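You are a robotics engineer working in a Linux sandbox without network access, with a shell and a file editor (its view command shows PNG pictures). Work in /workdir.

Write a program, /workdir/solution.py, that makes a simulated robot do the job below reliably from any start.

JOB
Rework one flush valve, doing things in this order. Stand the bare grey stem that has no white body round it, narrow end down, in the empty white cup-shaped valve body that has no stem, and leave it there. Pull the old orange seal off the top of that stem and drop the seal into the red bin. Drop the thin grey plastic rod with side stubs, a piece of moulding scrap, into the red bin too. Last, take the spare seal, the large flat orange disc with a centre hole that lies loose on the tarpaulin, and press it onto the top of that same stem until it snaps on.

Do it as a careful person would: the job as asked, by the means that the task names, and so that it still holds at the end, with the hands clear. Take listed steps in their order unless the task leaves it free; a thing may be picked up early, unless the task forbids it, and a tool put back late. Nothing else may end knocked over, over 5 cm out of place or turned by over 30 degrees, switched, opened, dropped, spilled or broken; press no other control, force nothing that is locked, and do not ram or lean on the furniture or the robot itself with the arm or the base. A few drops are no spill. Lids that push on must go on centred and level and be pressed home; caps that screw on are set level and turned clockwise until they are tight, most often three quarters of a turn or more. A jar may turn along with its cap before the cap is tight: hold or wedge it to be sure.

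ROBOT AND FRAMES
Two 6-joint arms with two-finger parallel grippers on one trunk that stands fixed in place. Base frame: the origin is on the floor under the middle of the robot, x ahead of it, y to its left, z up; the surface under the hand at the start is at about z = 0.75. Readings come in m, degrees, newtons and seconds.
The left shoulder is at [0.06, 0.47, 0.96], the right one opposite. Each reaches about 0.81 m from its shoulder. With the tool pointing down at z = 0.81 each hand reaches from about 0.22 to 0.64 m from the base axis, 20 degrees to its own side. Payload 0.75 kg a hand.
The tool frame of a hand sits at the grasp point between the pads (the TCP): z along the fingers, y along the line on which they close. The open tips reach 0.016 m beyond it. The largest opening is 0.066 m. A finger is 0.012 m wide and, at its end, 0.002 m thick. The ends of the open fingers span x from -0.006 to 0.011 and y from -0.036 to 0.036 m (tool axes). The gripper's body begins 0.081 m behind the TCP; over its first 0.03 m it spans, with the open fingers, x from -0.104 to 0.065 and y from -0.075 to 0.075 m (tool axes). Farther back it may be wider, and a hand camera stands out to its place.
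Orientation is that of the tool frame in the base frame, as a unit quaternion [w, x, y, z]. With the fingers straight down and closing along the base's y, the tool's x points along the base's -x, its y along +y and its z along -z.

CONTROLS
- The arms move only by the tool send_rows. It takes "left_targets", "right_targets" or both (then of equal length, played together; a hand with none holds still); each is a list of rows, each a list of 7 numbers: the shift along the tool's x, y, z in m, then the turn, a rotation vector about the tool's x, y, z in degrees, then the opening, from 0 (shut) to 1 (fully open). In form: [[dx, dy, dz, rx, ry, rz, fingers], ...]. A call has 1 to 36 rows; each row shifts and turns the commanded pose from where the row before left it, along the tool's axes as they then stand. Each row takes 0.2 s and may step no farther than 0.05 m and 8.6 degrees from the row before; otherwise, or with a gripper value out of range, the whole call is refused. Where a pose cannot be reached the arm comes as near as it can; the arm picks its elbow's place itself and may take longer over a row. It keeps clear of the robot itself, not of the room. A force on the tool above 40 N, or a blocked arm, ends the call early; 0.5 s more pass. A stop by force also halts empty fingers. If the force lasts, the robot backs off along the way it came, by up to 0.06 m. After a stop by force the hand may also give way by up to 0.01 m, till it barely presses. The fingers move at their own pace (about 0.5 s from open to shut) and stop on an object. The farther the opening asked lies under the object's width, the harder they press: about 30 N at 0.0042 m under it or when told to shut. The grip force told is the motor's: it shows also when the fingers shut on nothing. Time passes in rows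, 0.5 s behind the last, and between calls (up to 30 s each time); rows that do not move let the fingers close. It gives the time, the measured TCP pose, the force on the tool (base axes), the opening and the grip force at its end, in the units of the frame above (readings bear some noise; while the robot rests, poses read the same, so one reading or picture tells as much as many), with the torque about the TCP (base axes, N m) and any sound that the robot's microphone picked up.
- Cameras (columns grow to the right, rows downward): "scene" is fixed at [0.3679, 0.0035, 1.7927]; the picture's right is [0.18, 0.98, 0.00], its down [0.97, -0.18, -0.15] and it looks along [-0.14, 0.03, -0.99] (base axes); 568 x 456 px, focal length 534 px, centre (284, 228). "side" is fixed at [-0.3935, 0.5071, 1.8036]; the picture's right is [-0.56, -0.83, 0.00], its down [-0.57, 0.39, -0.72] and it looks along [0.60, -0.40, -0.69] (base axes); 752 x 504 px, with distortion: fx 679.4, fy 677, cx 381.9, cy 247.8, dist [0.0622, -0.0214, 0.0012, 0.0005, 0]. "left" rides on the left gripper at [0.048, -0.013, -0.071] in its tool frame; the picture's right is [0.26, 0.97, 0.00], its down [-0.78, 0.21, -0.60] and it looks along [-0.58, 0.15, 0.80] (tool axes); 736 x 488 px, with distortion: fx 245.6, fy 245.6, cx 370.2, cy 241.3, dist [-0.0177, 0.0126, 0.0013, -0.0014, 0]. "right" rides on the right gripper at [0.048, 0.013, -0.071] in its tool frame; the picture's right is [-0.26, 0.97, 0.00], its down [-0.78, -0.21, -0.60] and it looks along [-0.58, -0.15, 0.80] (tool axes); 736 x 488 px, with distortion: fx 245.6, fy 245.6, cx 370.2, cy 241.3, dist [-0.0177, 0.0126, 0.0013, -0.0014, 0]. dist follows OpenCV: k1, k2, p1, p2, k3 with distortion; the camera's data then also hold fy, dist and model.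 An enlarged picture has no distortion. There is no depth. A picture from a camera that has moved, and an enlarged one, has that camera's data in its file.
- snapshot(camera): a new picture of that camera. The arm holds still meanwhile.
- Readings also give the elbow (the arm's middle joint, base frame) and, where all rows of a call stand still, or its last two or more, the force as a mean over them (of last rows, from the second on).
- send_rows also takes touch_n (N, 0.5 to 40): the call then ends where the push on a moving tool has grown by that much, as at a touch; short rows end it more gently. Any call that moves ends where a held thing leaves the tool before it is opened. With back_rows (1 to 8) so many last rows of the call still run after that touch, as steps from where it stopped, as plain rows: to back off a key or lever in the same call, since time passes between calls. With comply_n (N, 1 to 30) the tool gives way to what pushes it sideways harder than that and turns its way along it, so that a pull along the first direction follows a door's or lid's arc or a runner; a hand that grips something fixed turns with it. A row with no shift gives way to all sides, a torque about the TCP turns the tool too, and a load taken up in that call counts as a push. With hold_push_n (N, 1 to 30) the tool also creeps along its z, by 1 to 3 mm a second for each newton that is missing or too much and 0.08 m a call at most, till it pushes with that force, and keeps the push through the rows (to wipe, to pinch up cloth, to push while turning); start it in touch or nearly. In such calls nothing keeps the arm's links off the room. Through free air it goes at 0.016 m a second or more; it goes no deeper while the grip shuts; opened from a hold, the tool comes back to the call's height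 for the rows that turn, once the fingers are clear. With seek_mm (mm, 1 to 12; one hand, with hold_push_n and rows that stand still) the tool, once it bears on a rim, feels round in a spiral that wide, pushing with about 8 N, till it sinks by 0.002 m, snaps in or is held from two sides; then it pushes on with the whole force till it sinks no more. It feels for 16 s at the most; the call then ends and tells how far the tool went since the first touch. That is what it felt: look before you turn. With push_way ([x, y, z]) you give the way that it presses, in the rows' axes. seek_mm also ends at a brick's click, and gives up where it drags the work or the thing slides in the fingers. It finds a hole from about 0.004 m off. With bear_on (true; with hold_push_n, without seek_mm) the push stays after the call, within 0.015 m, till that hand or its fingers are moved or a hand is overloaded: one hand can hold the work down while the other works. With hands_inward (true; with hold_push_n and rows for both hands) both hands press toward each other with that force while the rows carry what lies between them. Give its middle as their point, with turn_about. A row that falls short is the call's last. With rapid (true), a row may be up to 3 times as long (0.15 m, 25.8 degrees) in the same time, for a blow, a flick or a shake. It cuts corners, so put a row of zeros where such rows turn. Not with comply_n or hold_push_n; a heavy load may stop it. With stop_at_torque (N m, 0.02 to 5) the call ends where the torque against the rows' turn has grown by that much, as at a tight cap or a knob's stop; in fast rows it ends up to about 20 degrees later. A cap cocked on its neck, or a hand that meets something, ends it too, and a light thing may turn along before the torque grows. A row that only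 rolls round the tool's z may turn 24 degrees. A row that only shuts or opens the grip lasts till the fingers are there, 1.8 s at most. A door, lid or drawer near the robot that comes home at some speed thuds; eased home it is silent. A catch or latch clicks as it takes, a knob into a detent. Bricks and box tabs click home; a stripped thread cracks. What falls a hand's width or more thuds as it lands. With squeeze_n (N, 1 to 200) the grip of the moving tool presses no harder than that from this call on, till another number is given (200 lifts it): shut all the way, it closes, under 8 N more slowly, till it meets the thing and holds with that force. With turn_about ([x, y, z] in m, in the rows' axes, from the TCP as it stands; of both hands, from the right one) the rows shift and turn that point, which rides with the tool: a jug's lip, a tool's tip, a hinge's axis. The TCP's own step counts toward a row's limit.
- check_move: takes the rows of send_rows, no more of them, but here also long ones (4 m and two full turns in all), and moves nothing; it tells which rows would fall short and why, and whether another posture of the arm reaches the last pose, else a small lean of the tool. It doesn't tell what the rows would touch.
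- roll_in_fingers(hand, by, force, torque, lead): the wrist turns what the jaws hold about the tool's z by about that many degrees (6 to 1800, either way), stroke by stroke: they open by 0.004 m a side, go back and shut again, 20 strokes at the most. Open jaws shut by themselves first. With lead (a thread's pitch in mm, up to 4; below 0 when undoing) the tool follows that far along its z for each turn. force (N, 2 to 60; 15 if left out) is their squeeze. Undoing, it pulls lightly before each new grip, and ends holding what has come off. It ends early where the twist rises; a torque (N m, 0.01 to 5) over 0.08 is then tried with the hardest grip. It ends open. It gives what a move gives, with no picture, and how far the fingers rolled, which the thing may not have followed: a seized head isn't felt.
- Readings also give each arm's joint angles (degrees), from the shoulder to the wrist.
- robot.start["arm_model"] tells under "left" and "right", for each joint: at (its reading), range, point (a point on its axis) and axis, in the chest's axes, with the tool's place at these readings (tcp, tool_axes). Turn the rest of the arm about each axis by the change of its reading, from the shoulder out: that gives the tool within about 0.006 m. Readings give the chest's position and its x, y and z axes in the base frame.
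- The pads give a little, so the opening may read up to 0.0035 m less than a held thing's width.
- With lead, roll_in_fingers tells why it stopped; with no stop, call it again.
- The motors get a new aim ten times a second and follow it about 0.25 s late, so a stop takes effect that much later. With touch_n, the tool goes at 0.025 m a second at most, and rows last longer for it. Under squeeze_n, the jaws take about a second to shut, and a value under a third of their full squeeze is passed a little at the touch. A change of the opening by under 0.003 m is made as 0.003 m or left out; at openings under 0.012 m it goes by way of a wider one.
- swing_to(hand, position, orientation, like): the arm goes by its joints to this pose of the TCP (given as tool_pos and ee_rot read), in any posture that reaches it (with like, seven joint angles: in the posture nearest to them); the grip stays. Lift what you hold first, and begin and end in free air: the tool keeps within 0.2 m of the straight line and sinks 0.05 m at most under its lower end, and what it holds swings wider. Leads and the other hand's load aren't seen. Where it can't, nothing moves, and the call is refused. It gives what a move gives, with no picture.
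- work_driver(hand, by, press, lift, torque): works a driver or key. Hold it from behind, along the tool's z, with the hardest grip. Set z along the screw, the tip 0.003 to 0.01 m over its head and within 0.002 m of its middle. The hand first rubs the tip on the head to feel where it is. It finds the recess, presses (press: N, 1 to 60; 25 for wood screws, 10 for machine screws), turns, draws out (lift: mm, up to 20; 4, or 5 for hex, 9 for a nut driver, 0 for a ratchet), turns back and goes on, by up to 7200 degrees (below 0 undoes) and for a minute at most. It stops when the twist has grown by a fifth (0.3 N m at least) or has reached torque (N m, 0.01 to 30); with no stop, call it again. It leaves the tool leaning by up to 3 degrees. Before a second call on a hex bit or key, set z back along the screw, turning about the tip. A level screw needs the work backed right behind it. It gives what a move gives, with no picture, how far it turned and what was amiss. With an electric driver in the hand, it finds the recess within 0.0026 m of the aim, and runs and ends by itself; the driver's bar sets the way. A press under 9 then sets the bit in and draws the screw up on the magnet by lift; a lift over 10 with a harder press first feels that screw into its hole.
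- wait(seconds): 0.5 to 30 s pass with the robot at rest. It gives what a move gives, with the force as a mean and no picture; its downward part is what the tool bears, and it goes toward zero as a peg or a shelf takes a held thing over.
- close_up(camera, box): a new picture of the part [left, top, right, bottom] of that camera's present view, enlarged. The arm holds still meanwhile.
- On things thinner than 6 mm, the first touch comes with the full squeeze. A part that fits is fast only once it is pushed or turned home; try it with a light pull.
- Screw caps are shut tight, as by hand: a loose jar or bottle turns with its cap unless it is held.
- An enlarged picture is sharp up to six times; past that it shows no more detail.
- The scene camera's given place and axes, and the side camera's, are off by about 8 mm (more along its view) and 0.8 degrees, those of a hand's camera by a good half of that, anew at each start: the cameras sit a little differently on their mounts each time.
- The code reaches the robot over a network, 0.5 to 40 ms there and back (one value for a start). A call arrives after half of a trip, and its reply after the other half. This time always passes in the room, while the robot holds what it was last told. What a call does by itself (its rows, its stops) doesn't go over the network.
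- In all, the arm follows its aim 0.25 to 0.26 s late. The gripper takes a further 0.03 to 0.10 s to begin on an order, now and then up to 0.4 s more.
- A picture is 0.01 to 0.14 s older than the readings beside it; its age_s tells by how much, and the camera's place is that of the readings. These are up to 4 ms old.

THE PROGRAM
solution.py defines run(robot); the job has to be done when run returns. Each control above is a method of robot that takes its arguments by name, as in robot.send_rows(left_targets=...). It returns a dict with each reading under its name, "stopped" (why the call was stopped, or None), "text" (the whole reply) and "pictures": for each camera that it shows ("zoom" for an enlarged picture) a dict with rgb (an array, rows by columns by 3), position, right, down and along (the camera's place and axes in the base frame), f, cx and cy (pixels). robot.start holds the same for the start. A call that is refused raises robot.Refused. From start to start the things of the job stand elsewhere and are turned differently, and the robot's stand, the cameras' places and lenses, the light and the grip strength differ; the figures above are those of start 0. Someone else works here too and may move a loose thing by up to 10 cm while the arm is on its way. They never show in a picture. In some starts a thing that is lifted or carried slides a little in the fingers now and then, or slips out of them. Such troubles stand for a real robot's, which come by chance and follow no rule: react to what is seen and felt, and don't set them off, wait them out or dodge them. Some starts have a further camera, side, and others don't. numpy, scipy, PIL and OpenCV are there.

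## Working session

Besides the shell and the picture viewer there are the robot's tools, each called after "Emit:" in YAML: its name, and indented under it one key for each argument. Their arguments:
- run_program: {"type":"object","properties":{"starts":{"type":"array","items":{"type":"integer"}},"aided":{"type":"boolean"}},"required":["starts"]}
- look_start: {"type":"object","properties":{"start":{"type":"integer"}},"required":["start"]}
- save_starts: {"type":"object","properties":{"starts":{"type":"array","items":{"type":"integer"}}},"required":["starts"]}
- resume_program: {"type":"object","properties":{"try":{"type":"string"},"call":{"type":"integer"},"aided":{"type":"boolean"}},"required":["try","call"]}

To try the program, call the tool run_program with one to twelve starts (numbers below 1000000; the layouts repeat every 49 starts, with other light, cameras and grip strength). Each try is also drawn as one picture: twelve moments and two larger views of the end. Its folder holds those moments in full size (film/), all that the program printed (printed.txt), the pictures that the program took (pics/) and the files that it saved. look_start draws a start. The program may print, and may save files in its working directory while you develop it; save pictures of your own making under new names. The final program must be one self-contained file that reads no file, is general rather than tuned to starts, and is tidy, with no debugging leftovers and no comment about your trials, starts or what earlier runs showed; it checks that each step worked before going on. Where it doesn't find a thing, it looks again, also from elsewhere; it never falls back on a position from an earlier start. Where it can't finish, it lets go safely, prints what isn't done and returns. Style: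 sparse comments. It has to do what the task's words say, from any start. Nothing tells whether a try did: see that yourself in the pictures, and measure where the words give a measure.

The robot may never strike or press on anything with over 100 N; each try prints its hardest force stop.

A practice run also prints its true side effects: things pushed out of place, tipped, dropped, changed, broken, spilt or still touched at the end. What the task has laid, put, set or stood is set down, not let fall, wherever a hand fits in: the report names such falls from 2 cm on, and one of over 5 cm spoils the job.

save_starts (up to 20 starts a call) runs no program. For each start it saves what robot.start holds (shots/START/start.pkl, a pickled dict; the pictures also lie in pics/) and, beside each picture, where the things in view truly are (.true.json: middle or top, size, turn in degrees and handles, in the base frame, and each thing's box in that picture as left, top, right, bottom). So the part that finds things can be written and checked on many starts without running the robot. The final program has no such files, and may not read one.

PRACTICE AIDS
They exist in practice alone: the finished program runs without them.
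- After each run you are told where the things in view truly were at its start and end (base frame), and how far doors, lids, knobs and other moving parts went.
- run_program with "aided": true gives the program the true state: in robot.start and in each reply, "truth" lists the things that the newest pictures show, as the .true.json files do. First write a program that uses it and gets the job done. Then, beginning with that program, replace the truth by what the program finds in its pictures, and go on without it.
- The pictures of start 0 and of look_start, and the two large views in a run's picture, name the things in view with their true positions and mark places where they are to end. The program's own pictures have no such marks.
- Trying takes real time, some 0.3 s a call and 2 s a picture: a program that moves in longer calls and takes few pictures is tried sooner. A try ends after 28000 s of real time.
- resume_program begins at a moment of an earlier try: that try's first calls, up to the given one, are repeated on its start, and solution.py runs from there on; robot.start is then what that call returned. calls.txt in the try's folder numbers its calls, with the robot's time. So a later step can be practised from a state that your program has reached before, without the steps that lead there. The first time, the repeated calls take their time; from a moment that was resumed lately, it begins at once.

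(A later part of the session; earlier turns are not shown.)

Emit:
run_program:
  starts: [1260,1261,1262,1263,1264,1265,1266,1267,1268,1269,1270,1271]

```text
start 1260: the program ran to its end; ended at 452 s after 532 calls; force stops 0; side effects: none; picture: runs/079_start1260/film.png
truly, at the start (base frame, m): pull-out valve stem middle [0.48, 0.08, 0.869], turned -90.0 degrees; take-apart flush valve middle [0.4, 0.22, 0.809], turned -90.0 degrees; orange seal middle [0.48, 0.08, 0.985], turned -90.0 degrees; reject bin middle [0.37, -0.17, 0.812], turned 0.0 degrees; plastic sprue middle [0.27, 0.056, 0.753], turned 4.0 degrees; rubber washer middle [0.557, -0.136, 0.778], turned 122.0 degrees; rubber washer middle [0.577, -0.113, 0.79], turned 25.0 degrees; rubber washer middle [0.564, -0.142, 0.778], turned 87.0 degrees; rubber washer middle [0.588, -0.104, 0.789], turned 144.0 degrees; rubber washer middle [0.571, -0.152, 0.779], turned 82.0 degrees; rubber washer middle [0.577, -0.16, 0.779], turned -179.0 degrees; rubber washer middle [0.586, -0.173, 0.778], turned -121.0 degrees
truly, at the end (base frame, m): pull-out valve stem middle [0.396, 0.218, 0.869], turned -83.0 degrees; take-apart flush valve middle [0.396, 0.218, 0.809], turned -94.0 degrees; orange seal middle [0.335, -0.178, 0.756], turned -104.0 degrees; reject bin middle [0.37, -0.17, 0.812], turned 0.0 degrees; plastic sprue middle [0.302, -0.217, 0.757], turned -90.0 degrees; spare seal middle [0.396, 0.218, 0.985], turned -37.0 degrees; finished flush valve middle [0.478, 0.627, 0.809], turned -170.0 degrees; valve stem middle [0.473, 0.621, 0.807], slid to 0.0015 (shut 0.0, open -0.032); rubber washer middle [0.48, 0.744, 0.87], turned -111.0 degrees; valve base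 middle [0.483, 0.743, 0.872], turned -111.0 degrees
truly, parts that move: valve stem slides from 0 (shut) to -32 (open) mm: 1.5 at the start, 0.4 to 1.5 on the way, 1.5 at the end
Done.

start 1261: the program ran to its end; ended at 461 s after 559 calls; force stops 0; side effects: none; picture: runs/079_start1261/film.png
truly, at the start (base frame, m): pull-out valve stem middle [0.43, 0.08, 0.869], turned -90.0 degrees; take-apart flush valve middle [0.35, 0.22, 0.809], turned -90.0 degrees; orange seal middle [0.43, 0.08, 0.985], turned -90.0 degrees; reject bin middle [0.32, -0.17, 0.812], turned 0.0 degrees; plastic sprue middle [0.357, 0.139, 0.753], turned 170.0 degrees; rubber washer middle [0.527, -0.113, 0.79], turned 25.0 degrees; spare seal middle [0.5, 0.2, 0.752], turned -90.0 degrees; rubber washer middle [0.507, -0.136, 0.778], turned 122.0 degrees; rubber washer middle [0.538, -0.105, 0.789], turned 144.0 degrees; rubber washer middle [0.514, -0.142, 0.778], turned 87.0 degrees; rubber washer middle [0.521, -0.152, 0.779], turned 82.0 degrees; rubber washer middle [0.527, -0.161, 0.779], turned -179.0 degrees; rubber washer middle [0.536, -0.173, 0.778], turned -121.0 degrees; rubber washer middle [0.589, -0.134, 0.806], turned -51.0 degrees; rubber washer middle [0.562, -0.139, 0.774], turned -118.0 degrees; rubber washer middle [0.548, -0.183, 0.776], turned -64.0 degrees
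truly, at the end (base frame, m): pull-out valve stem middle [0.349, 0.219, 0.869], turned -83.0 degrees; take-apart flush valve middle [0.349, 0.219, 0.809], turned -94.0 degrees; orange seal middle [0.3, -0.148, 0.756], turned -106.0 degrees; reject bin middle [0.32, -0.17, 0.812], turned 0.0 degrees; plastic sprue middle [0.326, -0.141, 0.761], turned 113.0 degrees; spare seal middle [0.349, 0.219, 0.985], turned -138.0 degrees; finished flush valve middle [0.428, 0.627, 0.809], turned -170.0 degrees; valve stem middle [0.423, 0.621, 0.807], slid to 0.0015 (shut 0.0, open -0.032); rubber washer middle [0.43, 0.744, 0.87], turned -111.0 degrees; valve base middle [0.433, 0.742, 0.872], turned -111.0 degrees; valve base middle [0.547, -0.347, 0.784], turned 131.0 degrees
truly, parts that move: valve stem slides from 0 (shut) to -32 (open) mm: 1.5 at the start, 0.4 to 1.5 on the way, 1.5 at the end
Done.

start 1262: the program ran to its end; ended at 485 s after 586 calls; force stops 0; side effects: none; picture: runs/079_start1262/film.png
truly, at the start (base frame, m): pull-out valve stem middle [0.53, 0.08, 0.869], turned -90.0 degrees; take-apart flush valve middle [0.45, 0.22, 0.809], turned -90.0 degrees; orange seal middle [0.53, 0.08, 0.985], turned -90.0 degrees; reject bin middle [0.42, -0.17, 0.812], turned 0.0 degrees; plastic sprue middle [0.302, 0.066, 0.753], turned -68.0 degrees; spare seal middle [0.6, 0.2, 0.752], turned -90.0 degrees
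truly, at the end (base frame, m): pull-out valve stem middle [0.453, 0.219, 0.869], turned -83.0 degrees; take-apart flush valve middle [0.453, 0.219, 0.809], turned -94.0 degrees; orange seal middle [0.418, -0.15, 0.756], turned -103.0 degrees; reject bin middle [0.42, -0.17, 0.812], turned 0.0 degrees; plastic sprue middle [0.367, -0.163, 0.757], turned -48.0 degrees; spare seal middle [0.453, 0.219, 0.985], turned -100.0 degrees; finished flush valve middle [0.528, 0.627, 0.809], turned -170.0 degrees; valve stem middle [0.523, 0.621, 0.807], slid to 0.0015 (shut 0.0, open -0.032)
truly, parts that move: valve stem slides from 0 (shut) to -32 (open) mm: 1.5 at the start, 0.4 to 1.5 on the way, 1.5 at the end
Done.

start 1263: the program ran to its end; ended at 405 s after 461 calls; force stops 0; side effects: none; picture: runs/079_start1263/film.png
truly, at the start (base frame, m): pull-out valve stem middle [0.43, 0.08, 0.869], turned -90.0 degrees; take-apart flush valve middle [0.35, 0.22, 0.809], turned -90.0 degrees; orange seal middle [0.43, 0.08, 0.985], turned -90.0 degrees; reject bin middle [0.32, -0.17, 0.812], turned 0.0 degrees; plastic sprue middle [0.333, 0.087, 0.753], turned -31.0 degrees; spare seal middle [0.5, 0.2, 0.752], turned -90.0 degrees; rubber washer middle [0.527, -0.113, 0.79], turned 25.0 degrees; rubber washer middle [0.507, -0.136, 0.778], turned 122.0 degrees; rubber washer middle [0.538, -0.104, 0.789], turned 144.0 degrees; rubber washer middle [0.514, -0.142, 0.778], turned 87.0 degrees; rubber washer middle [0.521, -0.152, 0.779], turned 82.0 degrees; rubber washer middle [0.527, -0.16, 0.779], turned -179.0 degrees; finished flush valve middle [0.428, 0.627, 0.809], turned -170.0 degrees; valve stem middle [0.423, 0.621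, 0.807], slid to 0.0015 (shut 0.0, open -0.032); rubber washer middle [0.536, -0.173, 0.778], turned -121.0 degrees; torn rubber washer middle [0.622, 0.488, 0.786], turned 17.0 degrees
truly, at the end (base frame, m): pull-out valve stem middle [0.346, 0.223, 0.869], turned -85.0 degrees; take-apart flush valve middle [0.346, 0.222, 0.809], turned -96.0 degrees; orange seal middle [0.296, -0.153, 0.756], turned -110.0 degrees; reject bin middle [0.32, -0.17, 0.812], turned 0.0 degrees; plastic sprue middle [0.263, -0.223, 0.757], turned -66.0 degrees; spare seal middle [0.346, 0.223, 0.985], turned -144.0 degrees; finished flush valve middle [0.428, 0.627, 0.809], turned -170.0 degrees; valve stem middle [0.423, 0.621, 0.807], slid to 0.0015 (shut 0.0, open -0.032); rubber washer middle [0.43, 0.744, 0.87], turned -111.0 degrees; valve base middle [0.433, 0.743, 0.872], turned -111.0 degrees; valve base middle [0.482, 0.698, 0.837], turned -170.0 degrees; rubber washer middle [0.48, 0.695, 0.836], turned -170.0 degrees; valve base middle [0.547, -0.347, 0.784], turned 131.0 degrees
truly, parts that move: valve stem slides from 0 (shut) to -32 (open) mm: 1.5 at the start, 0.4 to 1.5 on the way, 1.5 at the end
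Done.

start 1264: the program ran to its end; ended at 394 s after 468 calls; force stops 0; side effects: none; picture: runs/079_start1264/film.png
truly, at the start (base frame, m): pull-out valve stem middle [0.43, 0.13, 0.869], turned -90.0 degrees; take-apart flush valve middle [0.35, 0.27, 0.809], turned -90.0 degrees; orange seal middle [0.43, 0.13, 0.985], turned -90.0 degrees; reject bin middle [0.32, -0.12, 0.812], turned 0.0 degrees; plastic sprue middle [0.323, 0.103, 0.753], turned 142.0 degrees; spare seal middle [0.5, 0.25, 0.752], turned -90.0 degrees; rubber washer middle [0.507, -0.086, 0.778], turned 122.0 degrees; rubber washer middle [0.527, -0.063, 0.79], turned 25.0 degrees; rubber washer middle [0.514, -0.092, 0.778], turned 87.0 degrees; rubber washer middle [0.538, -0.055, 0.789], turned 144.0 degrees; rubber washer middle [0.521, -0.102, 0.779], turned 82.0 degrees; rubber washer middle [0.527, -0.111, 0.779], turned -179.0 degrees; rubber washer middle [0.536, -0.123, 0.778], turned -121.0 degrees; rubber washer middle [0.589, -0.084, 0.806], turned -51.0 degrees; rubber washer middle [0.548, -0.133, 0.776], turned -64.0 degrees; rubber washer middle [0.562, -0.089, 0.774], turned -118.0 degrees
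truly, at the end (base frame, m): pull-out valve stem middle [0.35, 0.269, 0.869], turned -83.0 degrees; take-apart flush valve middle [0.349, 0.269, 0.809], turned -95.0 degrees; orange seal middle [0.306, -0.091, 0.756], turned -105.0 degrees; reject bin middle [0.32, -0.12, 0.813], turned 0.0 degrees; plastic sprue middle [0.301, -0.086, 0.761], turned 114.0 degrees; spare seal middle [0.35, 0.269, 0.985], turned -112.0 degrees; finished flush valve middle [0.428, 0.677, 0.809], turned -170.0 degrees; valve stem middle [0.423, 0.671, 0.807], slid to 0.0015 (shut 0.0, open -0.032)
truly, parts that move: valve stem slides from 0 (shut) to -32 (open) mm: 1.5 at the start, 0.4 to 1.5 on the way, 1.5 at the end
Done.

start 1265: the program ran to its end; ended at 407 s after 481 calls; force stops 0; side effects: none; picture: runs/079_start1265/film.png
truly, at the start (base frame, m): pull-out valve stem middle [0.43, 0.08, 0.869], turned -90.0 degrees; take-apart flush valve middle [0.35, 0.22, 0.809], turned -90.0 degrees; orange seal middle [0.43, 0.08, 0.985], turned -90.0 degrees; reject bin middle [0.32, -0.17, 0.812], turned 0.0 degrees; plastic sprue middle [0.316, 0.036, 0.753], turned 27.0 degrees; rubber washer middle [0.527, -0.113, 0.79], turned 25.0 degrees; rubber washer middle [0.507, -0.136, 0.778], turned 122.0 degrees; rubber washer middle [0.538, -0.104, 0.789], turned 144.0 degrees; rubber washer middle [0.514, -0.142, 0.778], turned 87.0 degrees; rubber washer middle [0.521, -0.152, 0.779], turned 82.0 degrees; rubber washer middle [0.527, -0.16, 0.779], turned -179.0 degrees; rubber washer middle [0.536, -0.173, 0.778], turned -121.0 degrees; spare seal middle [0.5, 0.2, 0.752], turned -90.0 degrees; rubber washer middle [0.589, -0.134,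 0.806], turned -51.0 degrees; rubber washer middle [0.562, -0.139, 0.774], turned -118.0 degrees; rubber washer middle [0.548, -0.183, 0.776], turned -64.0 degrees
truly, at the end (base frame, m): pull-out valve stem middle [0.35, 0.218, 0.869], turned -85.0 degrees; take-apart flush valve middle [0.35, 0.218, 0.809], turned -96.0 degrees; orange seal middle [0.303, -0.125, 0.756], turned -107.0 degrees; reject bin middle [0.32, -0.17, 0.812], turned 0.0 degrees; plastic sprue middle [0.295, -0.187, 0.76], turned -71.0 degrees; spare seal middle [0.35, 0.218, 0.985], turned -145.0 degrees; finished flush valve middle [0.428, 0.627, 0.809], turned -170.0 degrees; valve stem middle [0.423, 0.621, 0.807], slid to 0.0015 (shut 0.0, open -0.032); rubber washer middle [0.43, 0.744, 0.87], turned -111.0 degrees; valve base middle [0.433, 0.743, 0.872], turned -111.0 degrees; valve base middle [0.547, -0.347, 0.784], turned 131.0 degrees; rubber washer middle [0.541, 0.607, 0.789], turned 146.0 degrees; valve base middle [0.539, 0.604, 0.789], turned 146.0 degrees
truly, parts that move: valve stem slides from 0 (shut) to -32 (open) mm: 1.5 at the start, 0.4 to 1.5 on the way, 1.5 at the end
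Done.

start 1266: the program ran to its end; ended at 378 s after 441 calls; force stops 0; side effects: none; picture: runs/079_start1266/film.png
truly, at the start (base frame, m): pull-out valve stem middle [0.43, 0.08, 0.869], turned -90.0 degrees; take-apart flush valve middle [0.35, 0.22, 0.809], turned -90.0 degrees; orange seal middle [0.43, 0.08, 0.985], turned -90.0 degrees; reject bin middle [0.32, -0.17, 0.812], turned 0.0 degrees; plastic sprue middle [0.297, 0.023, 0.753], turned 140.0 degrees; spare seal middle [0.5, 0.2, 0.752], turned -90.0 degrees; rubber washer middle [0.527, -0.113, 0.79], turned 25.0 degrees; rubber washer middle [0.507, -0.136, 0.778], turned 122.0 degrees; rubber washer middle [0.514, -0.142, 0.778], turned 87.0 degrees; rubber washer middle [0.538, -0.104, 0.789], turned 144.0 degrees; rubber washer middle [0.521, -0.152, 0.779], turned 82.0 degrees; rubber washer middle [0.527, -0.16, 0.779], turned -179.0 degrees; rubber washer middle [0.536, -0.173, 0.778], turned -121.0 degrees; rubber washer middle [0.589, -0.134, 0.806], turned -51.0 degrees; rubber washer middle [0.562, -0.139, 0.774], turned -118.0 degrees; rubber washer middle [0.548, -0.183, 0.776], turned -64.0 degrees
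truly, at the end (base frame, m): pull-out valve stem middle [0.349, 0.225, 0.869], turned -83.0 degrees; take-apart flush valve middle [0.348, 0.224, 0.809], turned -94.0 degrees; orange seal middle [0.301, -0.152, 0.756], turned -108.0 degrees; reject bin middle [0.32, -0.17, 0.813], turned 0.0 degrees; plastic sprue middle [0.299, -0.142, 0.761], turned 112.0 degrees; spare seal middle [0.349, 0.225, 0.985], turned -160.0 degrees; finished flush valve middle [0.428, 0.627, 0.809], turned -170.0 degrees; valve stem middle [0.423, 0.621, 0.807], slid to 0.0015 (shut 0.0, open -0.032); rubber washer middle [0.43, 0.744, 0.87], turned -111.0 degrees; valve base middle [0.433, 0.743, 0.872], turned -111.0 degrees; valve base middle [0.482, 0.698, 0.837], turned -170.0 degrees; rubber washer middle [0.48, 0.695, 0.836], turned -170.0 degrees; valve base middle [0.547, -0.347, 0.784], turned 131.0 degrees
truly, parts that move: valve stem slides from 0 (shut) to -32 (open) mm: 1.5 at the start, 0.4 to 1.5 on the way, 1.5 at the end
Done.

start 1267: the program ran to its end; ended at 410 s after 467 calls; force stops 0; side effects: none; picture: runs/079_start1267/film.png
truly, at the start (base frame, m): pull-out valve stem middle [0.43, 0.08, 0.869], turned -90.0 degrees; take-apart flush valve middle [0.35, 0.22, 0.809], turned -90.0 degrees; orange seal middle [0.43, 0.08, 0.985], turned -90.0 degrees; reject bin middle [0.32, -0.17, 0.812], turned 0.0 degrees; plastic sprue middle [0.339, 0.13, 0.753], turned -143.0 degrees; rubber washer middle [0.507, -0.136, 0.778], turned 122.0 degrees; rubber washer middle [0.527, -0.113, 0.79], turned 25.0 degrees; rubber washer middle [0.514, -0.142, 0.778], turned 87.0 degrees; rubber washer middle [0.538, -0.104, 0.789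], turned 144.0 degrees; rubber washer middle [0.521, -0.152, 0.779], turned 82.0 degrees; rubber washer middle [0.527, -0.16, 0.779], turned -179.0 degrees; rubber washer middle [0.536, -0.173, 0.778], turned -121.0 degrees; rubber washer middle [0.589, -0.134, 0.806], turned -51.0 degrees; rubber washer middle [0.548, -0.183, 0.776], turned -64.0 degrees; rubber washer middle [0.562, -0.139, 0.774], turned -118.0 degrees; rubber washer middle [0.562, -0.101, 0.753], turned -99.0 degrees
truly, at the end (base frame, m): pull-out valve stem middle [0.352, 0.228, 0.869], turned -82.0 degrees; take-apart flush valve middle [0.352, 0.227, 0.809], turned -93.0 degrees; orange seal middle [0.308, -0.158, 0.756], turned -107.0 degrees; reject bin middle [0.32, -0.17, 0.812], turned 0.0 degrees; plastic sprue middle [0.291, -0.196, 0.757], turned -37.0 degrees; spare seal middle [0.352, 0.228, 0.985], turned -160.0 degrees; finished flush valve middle [0.428, 0.627, 0.809], turned -170.0 degrees; valve stem middle [0.423, 0.621, 0.807], slid to 0.0015 (shut 0.0, open -0.032); rubber washer middle [0.43, 0.744, 0.87], turned -111.0 degrees; valve base middle [0.433, 0.743, 0.872], turned -111.0 degrees; valve base middle [0.482, 0.698, 0.837], turned -170.0 degrees; valve base middle [0.547, -0.347, 0.784], turned 131.0 degrees
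truly, parts that move: valve stem slides from 0 (shut) to -32 (open) mm: 1.5 at the start, 0.4 to 1.5 on the way, 1.5 at the end
Done.

start 1268: the program ran to its end; ended at 426 s after 493 calls; force stops 0; side effects: none; picture: runs/079_start1268/film.png
truly, at the start (base frame, m): pull-out valve stem middle [0.43, 0.08, 0.869], turned -90.0 degrees; take-apart flush valve middle [0.35, 0.22, 0.809], turned -90.0 degrees; orange seal middle [0.43, 0.08, 0.985], turned -90.0 degrees; reject bin middle [0.32, -0.17, 0.812], turned 0.0 degrees; plastic sprue middle [0.267, 0.067, 0.753], turned -45.0 degrees; spare seal middle [0.5, 0.2, 0.752], turned -90.0 degrees; rubber washer middle [0.527, -0.113, 0.79], turned 25.0 degrees; rubber washer middle [0.507, -0.136, 0.778], turned 122.0 degrees; rubber washer middle [0.514, -0.142, 0.778], turned 87.0 degrees; rubber washer middle [0.538, -0.104, 0.789], turned 144.0 degrees; rubber washer middle [0.521, -0.152, 0.779], turned 82.0 degrees; rubber washer middle [0.527, -0.16, 0.779], turned -179.0 degrees; rubber washer middle [0.536, -0.173, 0.778], turned -121.0 degrees; rubber washer middle [0.589, -0.134, 0.806], turned -51.0 degrees
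truly, at the end (base frame, m): pull-out valve stem middle [0.347, 0.219, 0.869], turned -84.0 degrees; take-apart flush valve middle [0.348, 0.218, 0.809], turned -95.0 degrees; orange seal middle [0.294, -0.136, 0.756], turned -109.0 degrees; reject bin middle [0.32, -0.17, 0.812], turned 0.0 degrees; plastic sprue middle [0.293, -0.139, 0.761], turned 108.0 degrees; spare seal middle [0.347, 0.219, 0.985], turned -99.0 degrees; finished flush valve middle [0.428, 0.627, 0.809], turned -170.0 degrees; valve stem middle [0.423, 0.621, 0.807], slid to 0.0015 (shut 0.0, open -0.032); rubber washer middle [0.43, 0.744, 0.87], turned -111.0 degrees; valve base middle [0.433, 0.743, 0.872], turned -111.0 degrees; valve base middle [0.482, 0.698, 0.837], turned -170.0 degrees; rubber washer middle [0.48, 0.695, 0.836], turned -170.0 degrees; valve base middle [0.547, -0.347, 0.784], turned 131.0 degrees
truly, parts that move: valve stem slides from 0 (shut) to -32 (open) mm: 1.5 at the start, 0.4 to 1.5 on the way, 1.5 at the end
Done.

start 1269: the program ran to its end; ended at 427 s after 478 calls; force stops 0; side effects: none; picture: runs/079_start1269/film.png
truly, at the start (base frame, m): pull-out valve stem middle [0.43, 0.13, 0.869], turned -90.0 degrees; take-apart flush valve middle [0.35, 0.27, 0.809], turned -90.0 degrees; orange seal middle [0.43, 0.13, 0.985], turned -90.0 degrees; reject bin middle [0.32, -0.12, 0.812], turned 0.0 degrees; plastic sprue middle [0.312, 0.066, 0.753], turned -172.0 degrees
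truly, at the end (base frame, m): pull-out valve stem middle [0.349, 0.271, 0.869], turned -81.0 degrees; take-apart flush valve middle [0.349, 0.271, 0.809], turned -92.0 degrees; orange seal middle [0.305, -0.084, 0.756], turned -104.0 degrees; reject bin middle [0.32, -0.12, 0.812], turned 0.0 degrees; plastic sprue middle [0.312, -0.175, 0.757], turned 104.0 degrees; spare seal middle [0.349, 0.271, 0.985], turned -129.0 degrees; finished flush valve middle [0.428, 0.677, 0.809], turned -170.0 degrees; valve stem middle [0.423, 0.671, 0.807], slid to 0.0015 (shut 0.0, open -0.032)
truly, parts that move: valve stem slides from 0 (shut) to -32 (open) mm: 1.5 at the start, 0.4 to 1.5 on the way, 1.5 at the end
Trouble: the stem is not where it was.
Done.

start 1270: the program ran to its end; ended at 376 s after 445 calls; force stops 0; side effects: none; picture: runs/079_start1270/film.png
truly, at the start (base frame, m): pull-out valve stem middle [0.43, 0.13, 0.869], turned -90.0 degrees; take-apart flush valve middle [0.35, 0.27, 0.809], turned -90.0 degrees; orange seal middle [0.43, 0.13, 0.985], turned -90.0 degrees; reject bin middle [0.32, -0.12, 0.812], turned 0.0 degrees; plastic sprue middle [0.304, 0.07, 0.753], turned 123.0 degrees; spare seal middle [0.5, 0.25, 0.752], turned -90.0 degrees
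truly, at the end (base frame, m): pull-out valve stem middle [0.346, 0.267, 0.869], turned -82.0 degrees; take-apart flush valve middle [0.346, 0.266, 0.809], turned -93.0 degrees; orange seal middle [0.295, -0.082, 0.756], turned -105.0 degrees; reject bin middle [0.32, -0.12, 0.813], turned 0.0 degrees; plastic sprue middle [0.291, -0.085, 0.761], turned 116.0 degrees; spare seal middle [0.346, 0.267, 0.985], turned -98.0 degrees; finished flush valve middle [0.428, 0.677, 0.809], turned -170.0 degrees; valve stem middle [0.423, 0.671, 0.807], slid to 0.0015 (shut 0.0, open -0.032)
truly, parts that move: valve stem slides from 0 (shut) to -32 (open) mm: 1.5 at the start, 0.4 to 1.5 on the way, 1.5 at the end
Done.

start 1271: the program ran to its end; ended at 386 s after 438 calls; force stops 0; side effects: none; picture: runs/079_start1271/film.png
truly, at the start (base frame, m): pull-out valve stem middle [0.43, 0.08, 0.869], turned -90.0 degrees; take-apart flush valve middle [0.35, 0.22, 0.809], turned -90.0 degrees; orange seal middle [0.43, 0.08, 0.985], turned -90.0 degrees; reject bin middle [0.32, -0.17, 0.812], turned 0.0 degrees; plastic sprue middle [0.325, 0.112, 0.753], turned 118.0 degrees; spare seal middle [0.5, 0.2, 0.752], turned -90.0 degrees; rubber washer middle [0.527, -0.113, 0.79], turned 25.0 degrees; rubber washer middle [0.507, -0.136, 0.778], turned 122.0 degrees; rubber washer middle [0.538, -0.105, 0.789], turned 144.0 degrees; rubber washer middle [0.514, -0.142, 0.778], turned 87.0 degrees; rubber washer middle [0.521, -0.152, 0.779], turned 82.0 degrees; rubber washer middle [0.527, -0.161, 0.779], turned -179.0 degrees; rubber washer middle [0.536, -0.173, 0.778], turned -121.0 degrees; rubber washer middle [0.589, -0.134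, 0.806], turned -51.0 degrees; rubber washer middle [0.562, -0.139, 0.774], turned -118.0 degrees; rubber washer middle [0.548, -0.183, 0.776], turned -64.0 degrees
truly, at the end (base frame, m): pull-out valve stem middle [0.348, 0.224, 0.869], turned -86.0 degrees; take-apart flush valve middle [0.348, 0.223, 0.809], turned -97.0 degrees; orange seal middle [0.31, -0.134, 0.756], turned -109.0 degrees; reject bin middle [0.32, -0.17, 0.813], turned 0.0 degrees; plastic sprue middle [0.319, -0.165, 0.761], turned 114.0 degrees; spare seal middle [0.348, 0.224, 0.985], turned -128.0 degrees; finished flush valve middle [0.428, 0.627, 0.809], turned -170.0 degrees; valve stem middle [0.423, 0.621, 0.807], slid to 0.0015 (shut 0.0, open -0.032); rubber washer middle [0.43, 0.744, 0.87], turned -111.0 degrees; valve base middle [0.433, 0.742, 0.872], turned -111.0 degrees; valve base middle [0.482, 0.697, 0.837], turned -170.0 degrees; rubber washer middle [0.48, 0.694, 0.836], turned -170.0 degrees; valve base middle [0.547, -0.347, 0.784], turned 131.0 degrees
truly, parts that move: valve stem slides from 0 (shut) to -32 (open) mm: 1.5 at the start, 0.4 to 1.5 on the way, 1.5 at the end
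Done.
```

View /workdir/runs/079_start1269/film.png

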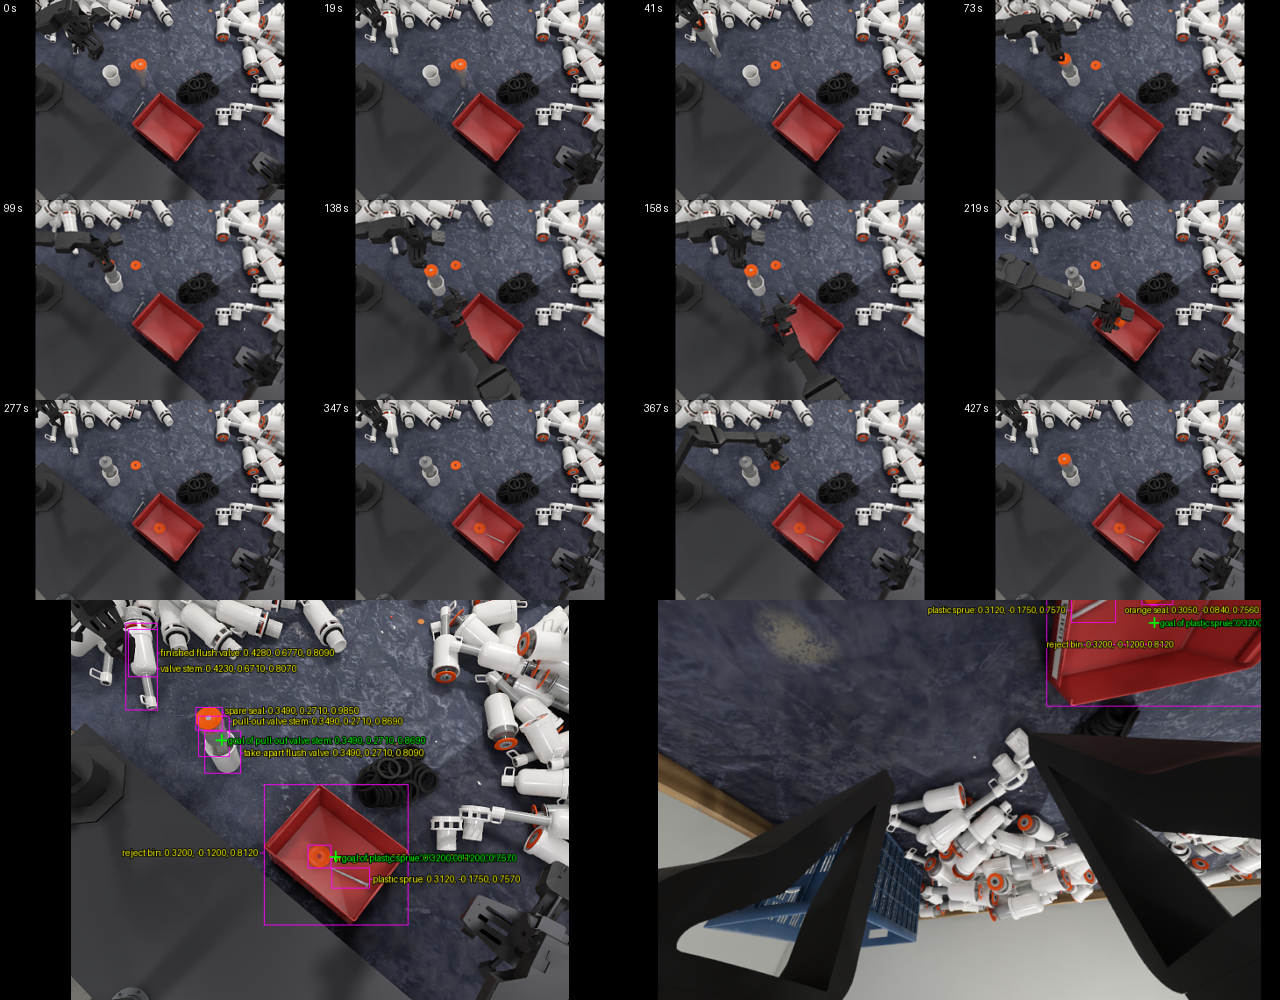

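```bash
cd /workdir && for d in runs/079_start*; do echo -n "$d snap:$(grep -ci snap $d/calls.txt) "; done; echo; ls runs/079_start1269; head -c 600 runs/079_start1269/calls.txt
```

```text
runs/079_start1260 snap:13 runs/079_start1261 snap:13 runs/079_start1262 snap:13 runs/079_start1263 snap:13 runs/079_start1264 snap:13 runs/079_start1265 snap:13 runs/079_start1266 snap:13 runs/079_start1267 snap:13 runs/079_start1268 snap:13 runs/079_start1269 snap:15 runs/079_start1270 snap:13 runs/079_start1271 snap:13 
calls.txt
film
film.png
pics
printed.txt
solution.py
1 1.8 s send_rows
2 1.8 s close_up
3 3.6 s send_rows
4 3.6 s close_up
5 4.8 s send_rows
6 6.5 s send_rows
7 6.6 s close_up
8 8.3 s send_rows
9 8.3 s close_up
10 11.6 s send_rows
11 11.7 s snapshot
12 12.4 s snapshot
13 14.8 s send_rows
14 14.9 s close_up
15 15.9 s send_rows
16 16.6 s send_rows
17 17.4 s send_rows
18 17.4 s close_up
19 19.0 s send_rows
20 19.1 s snapshot
21 22.4 s send_rows
22 22.5 s close_up
23 23.5 s send_rows
24 24.5 s send_rows
25 25.5 s send_rows
26 25.5 s close_up
27 26.3 s send_rows
28 27.1 s send_rows
29 27.1 s close_up
30 27.9 s send_rows
31 28.6 s send_rows
32 29.4 s 
```

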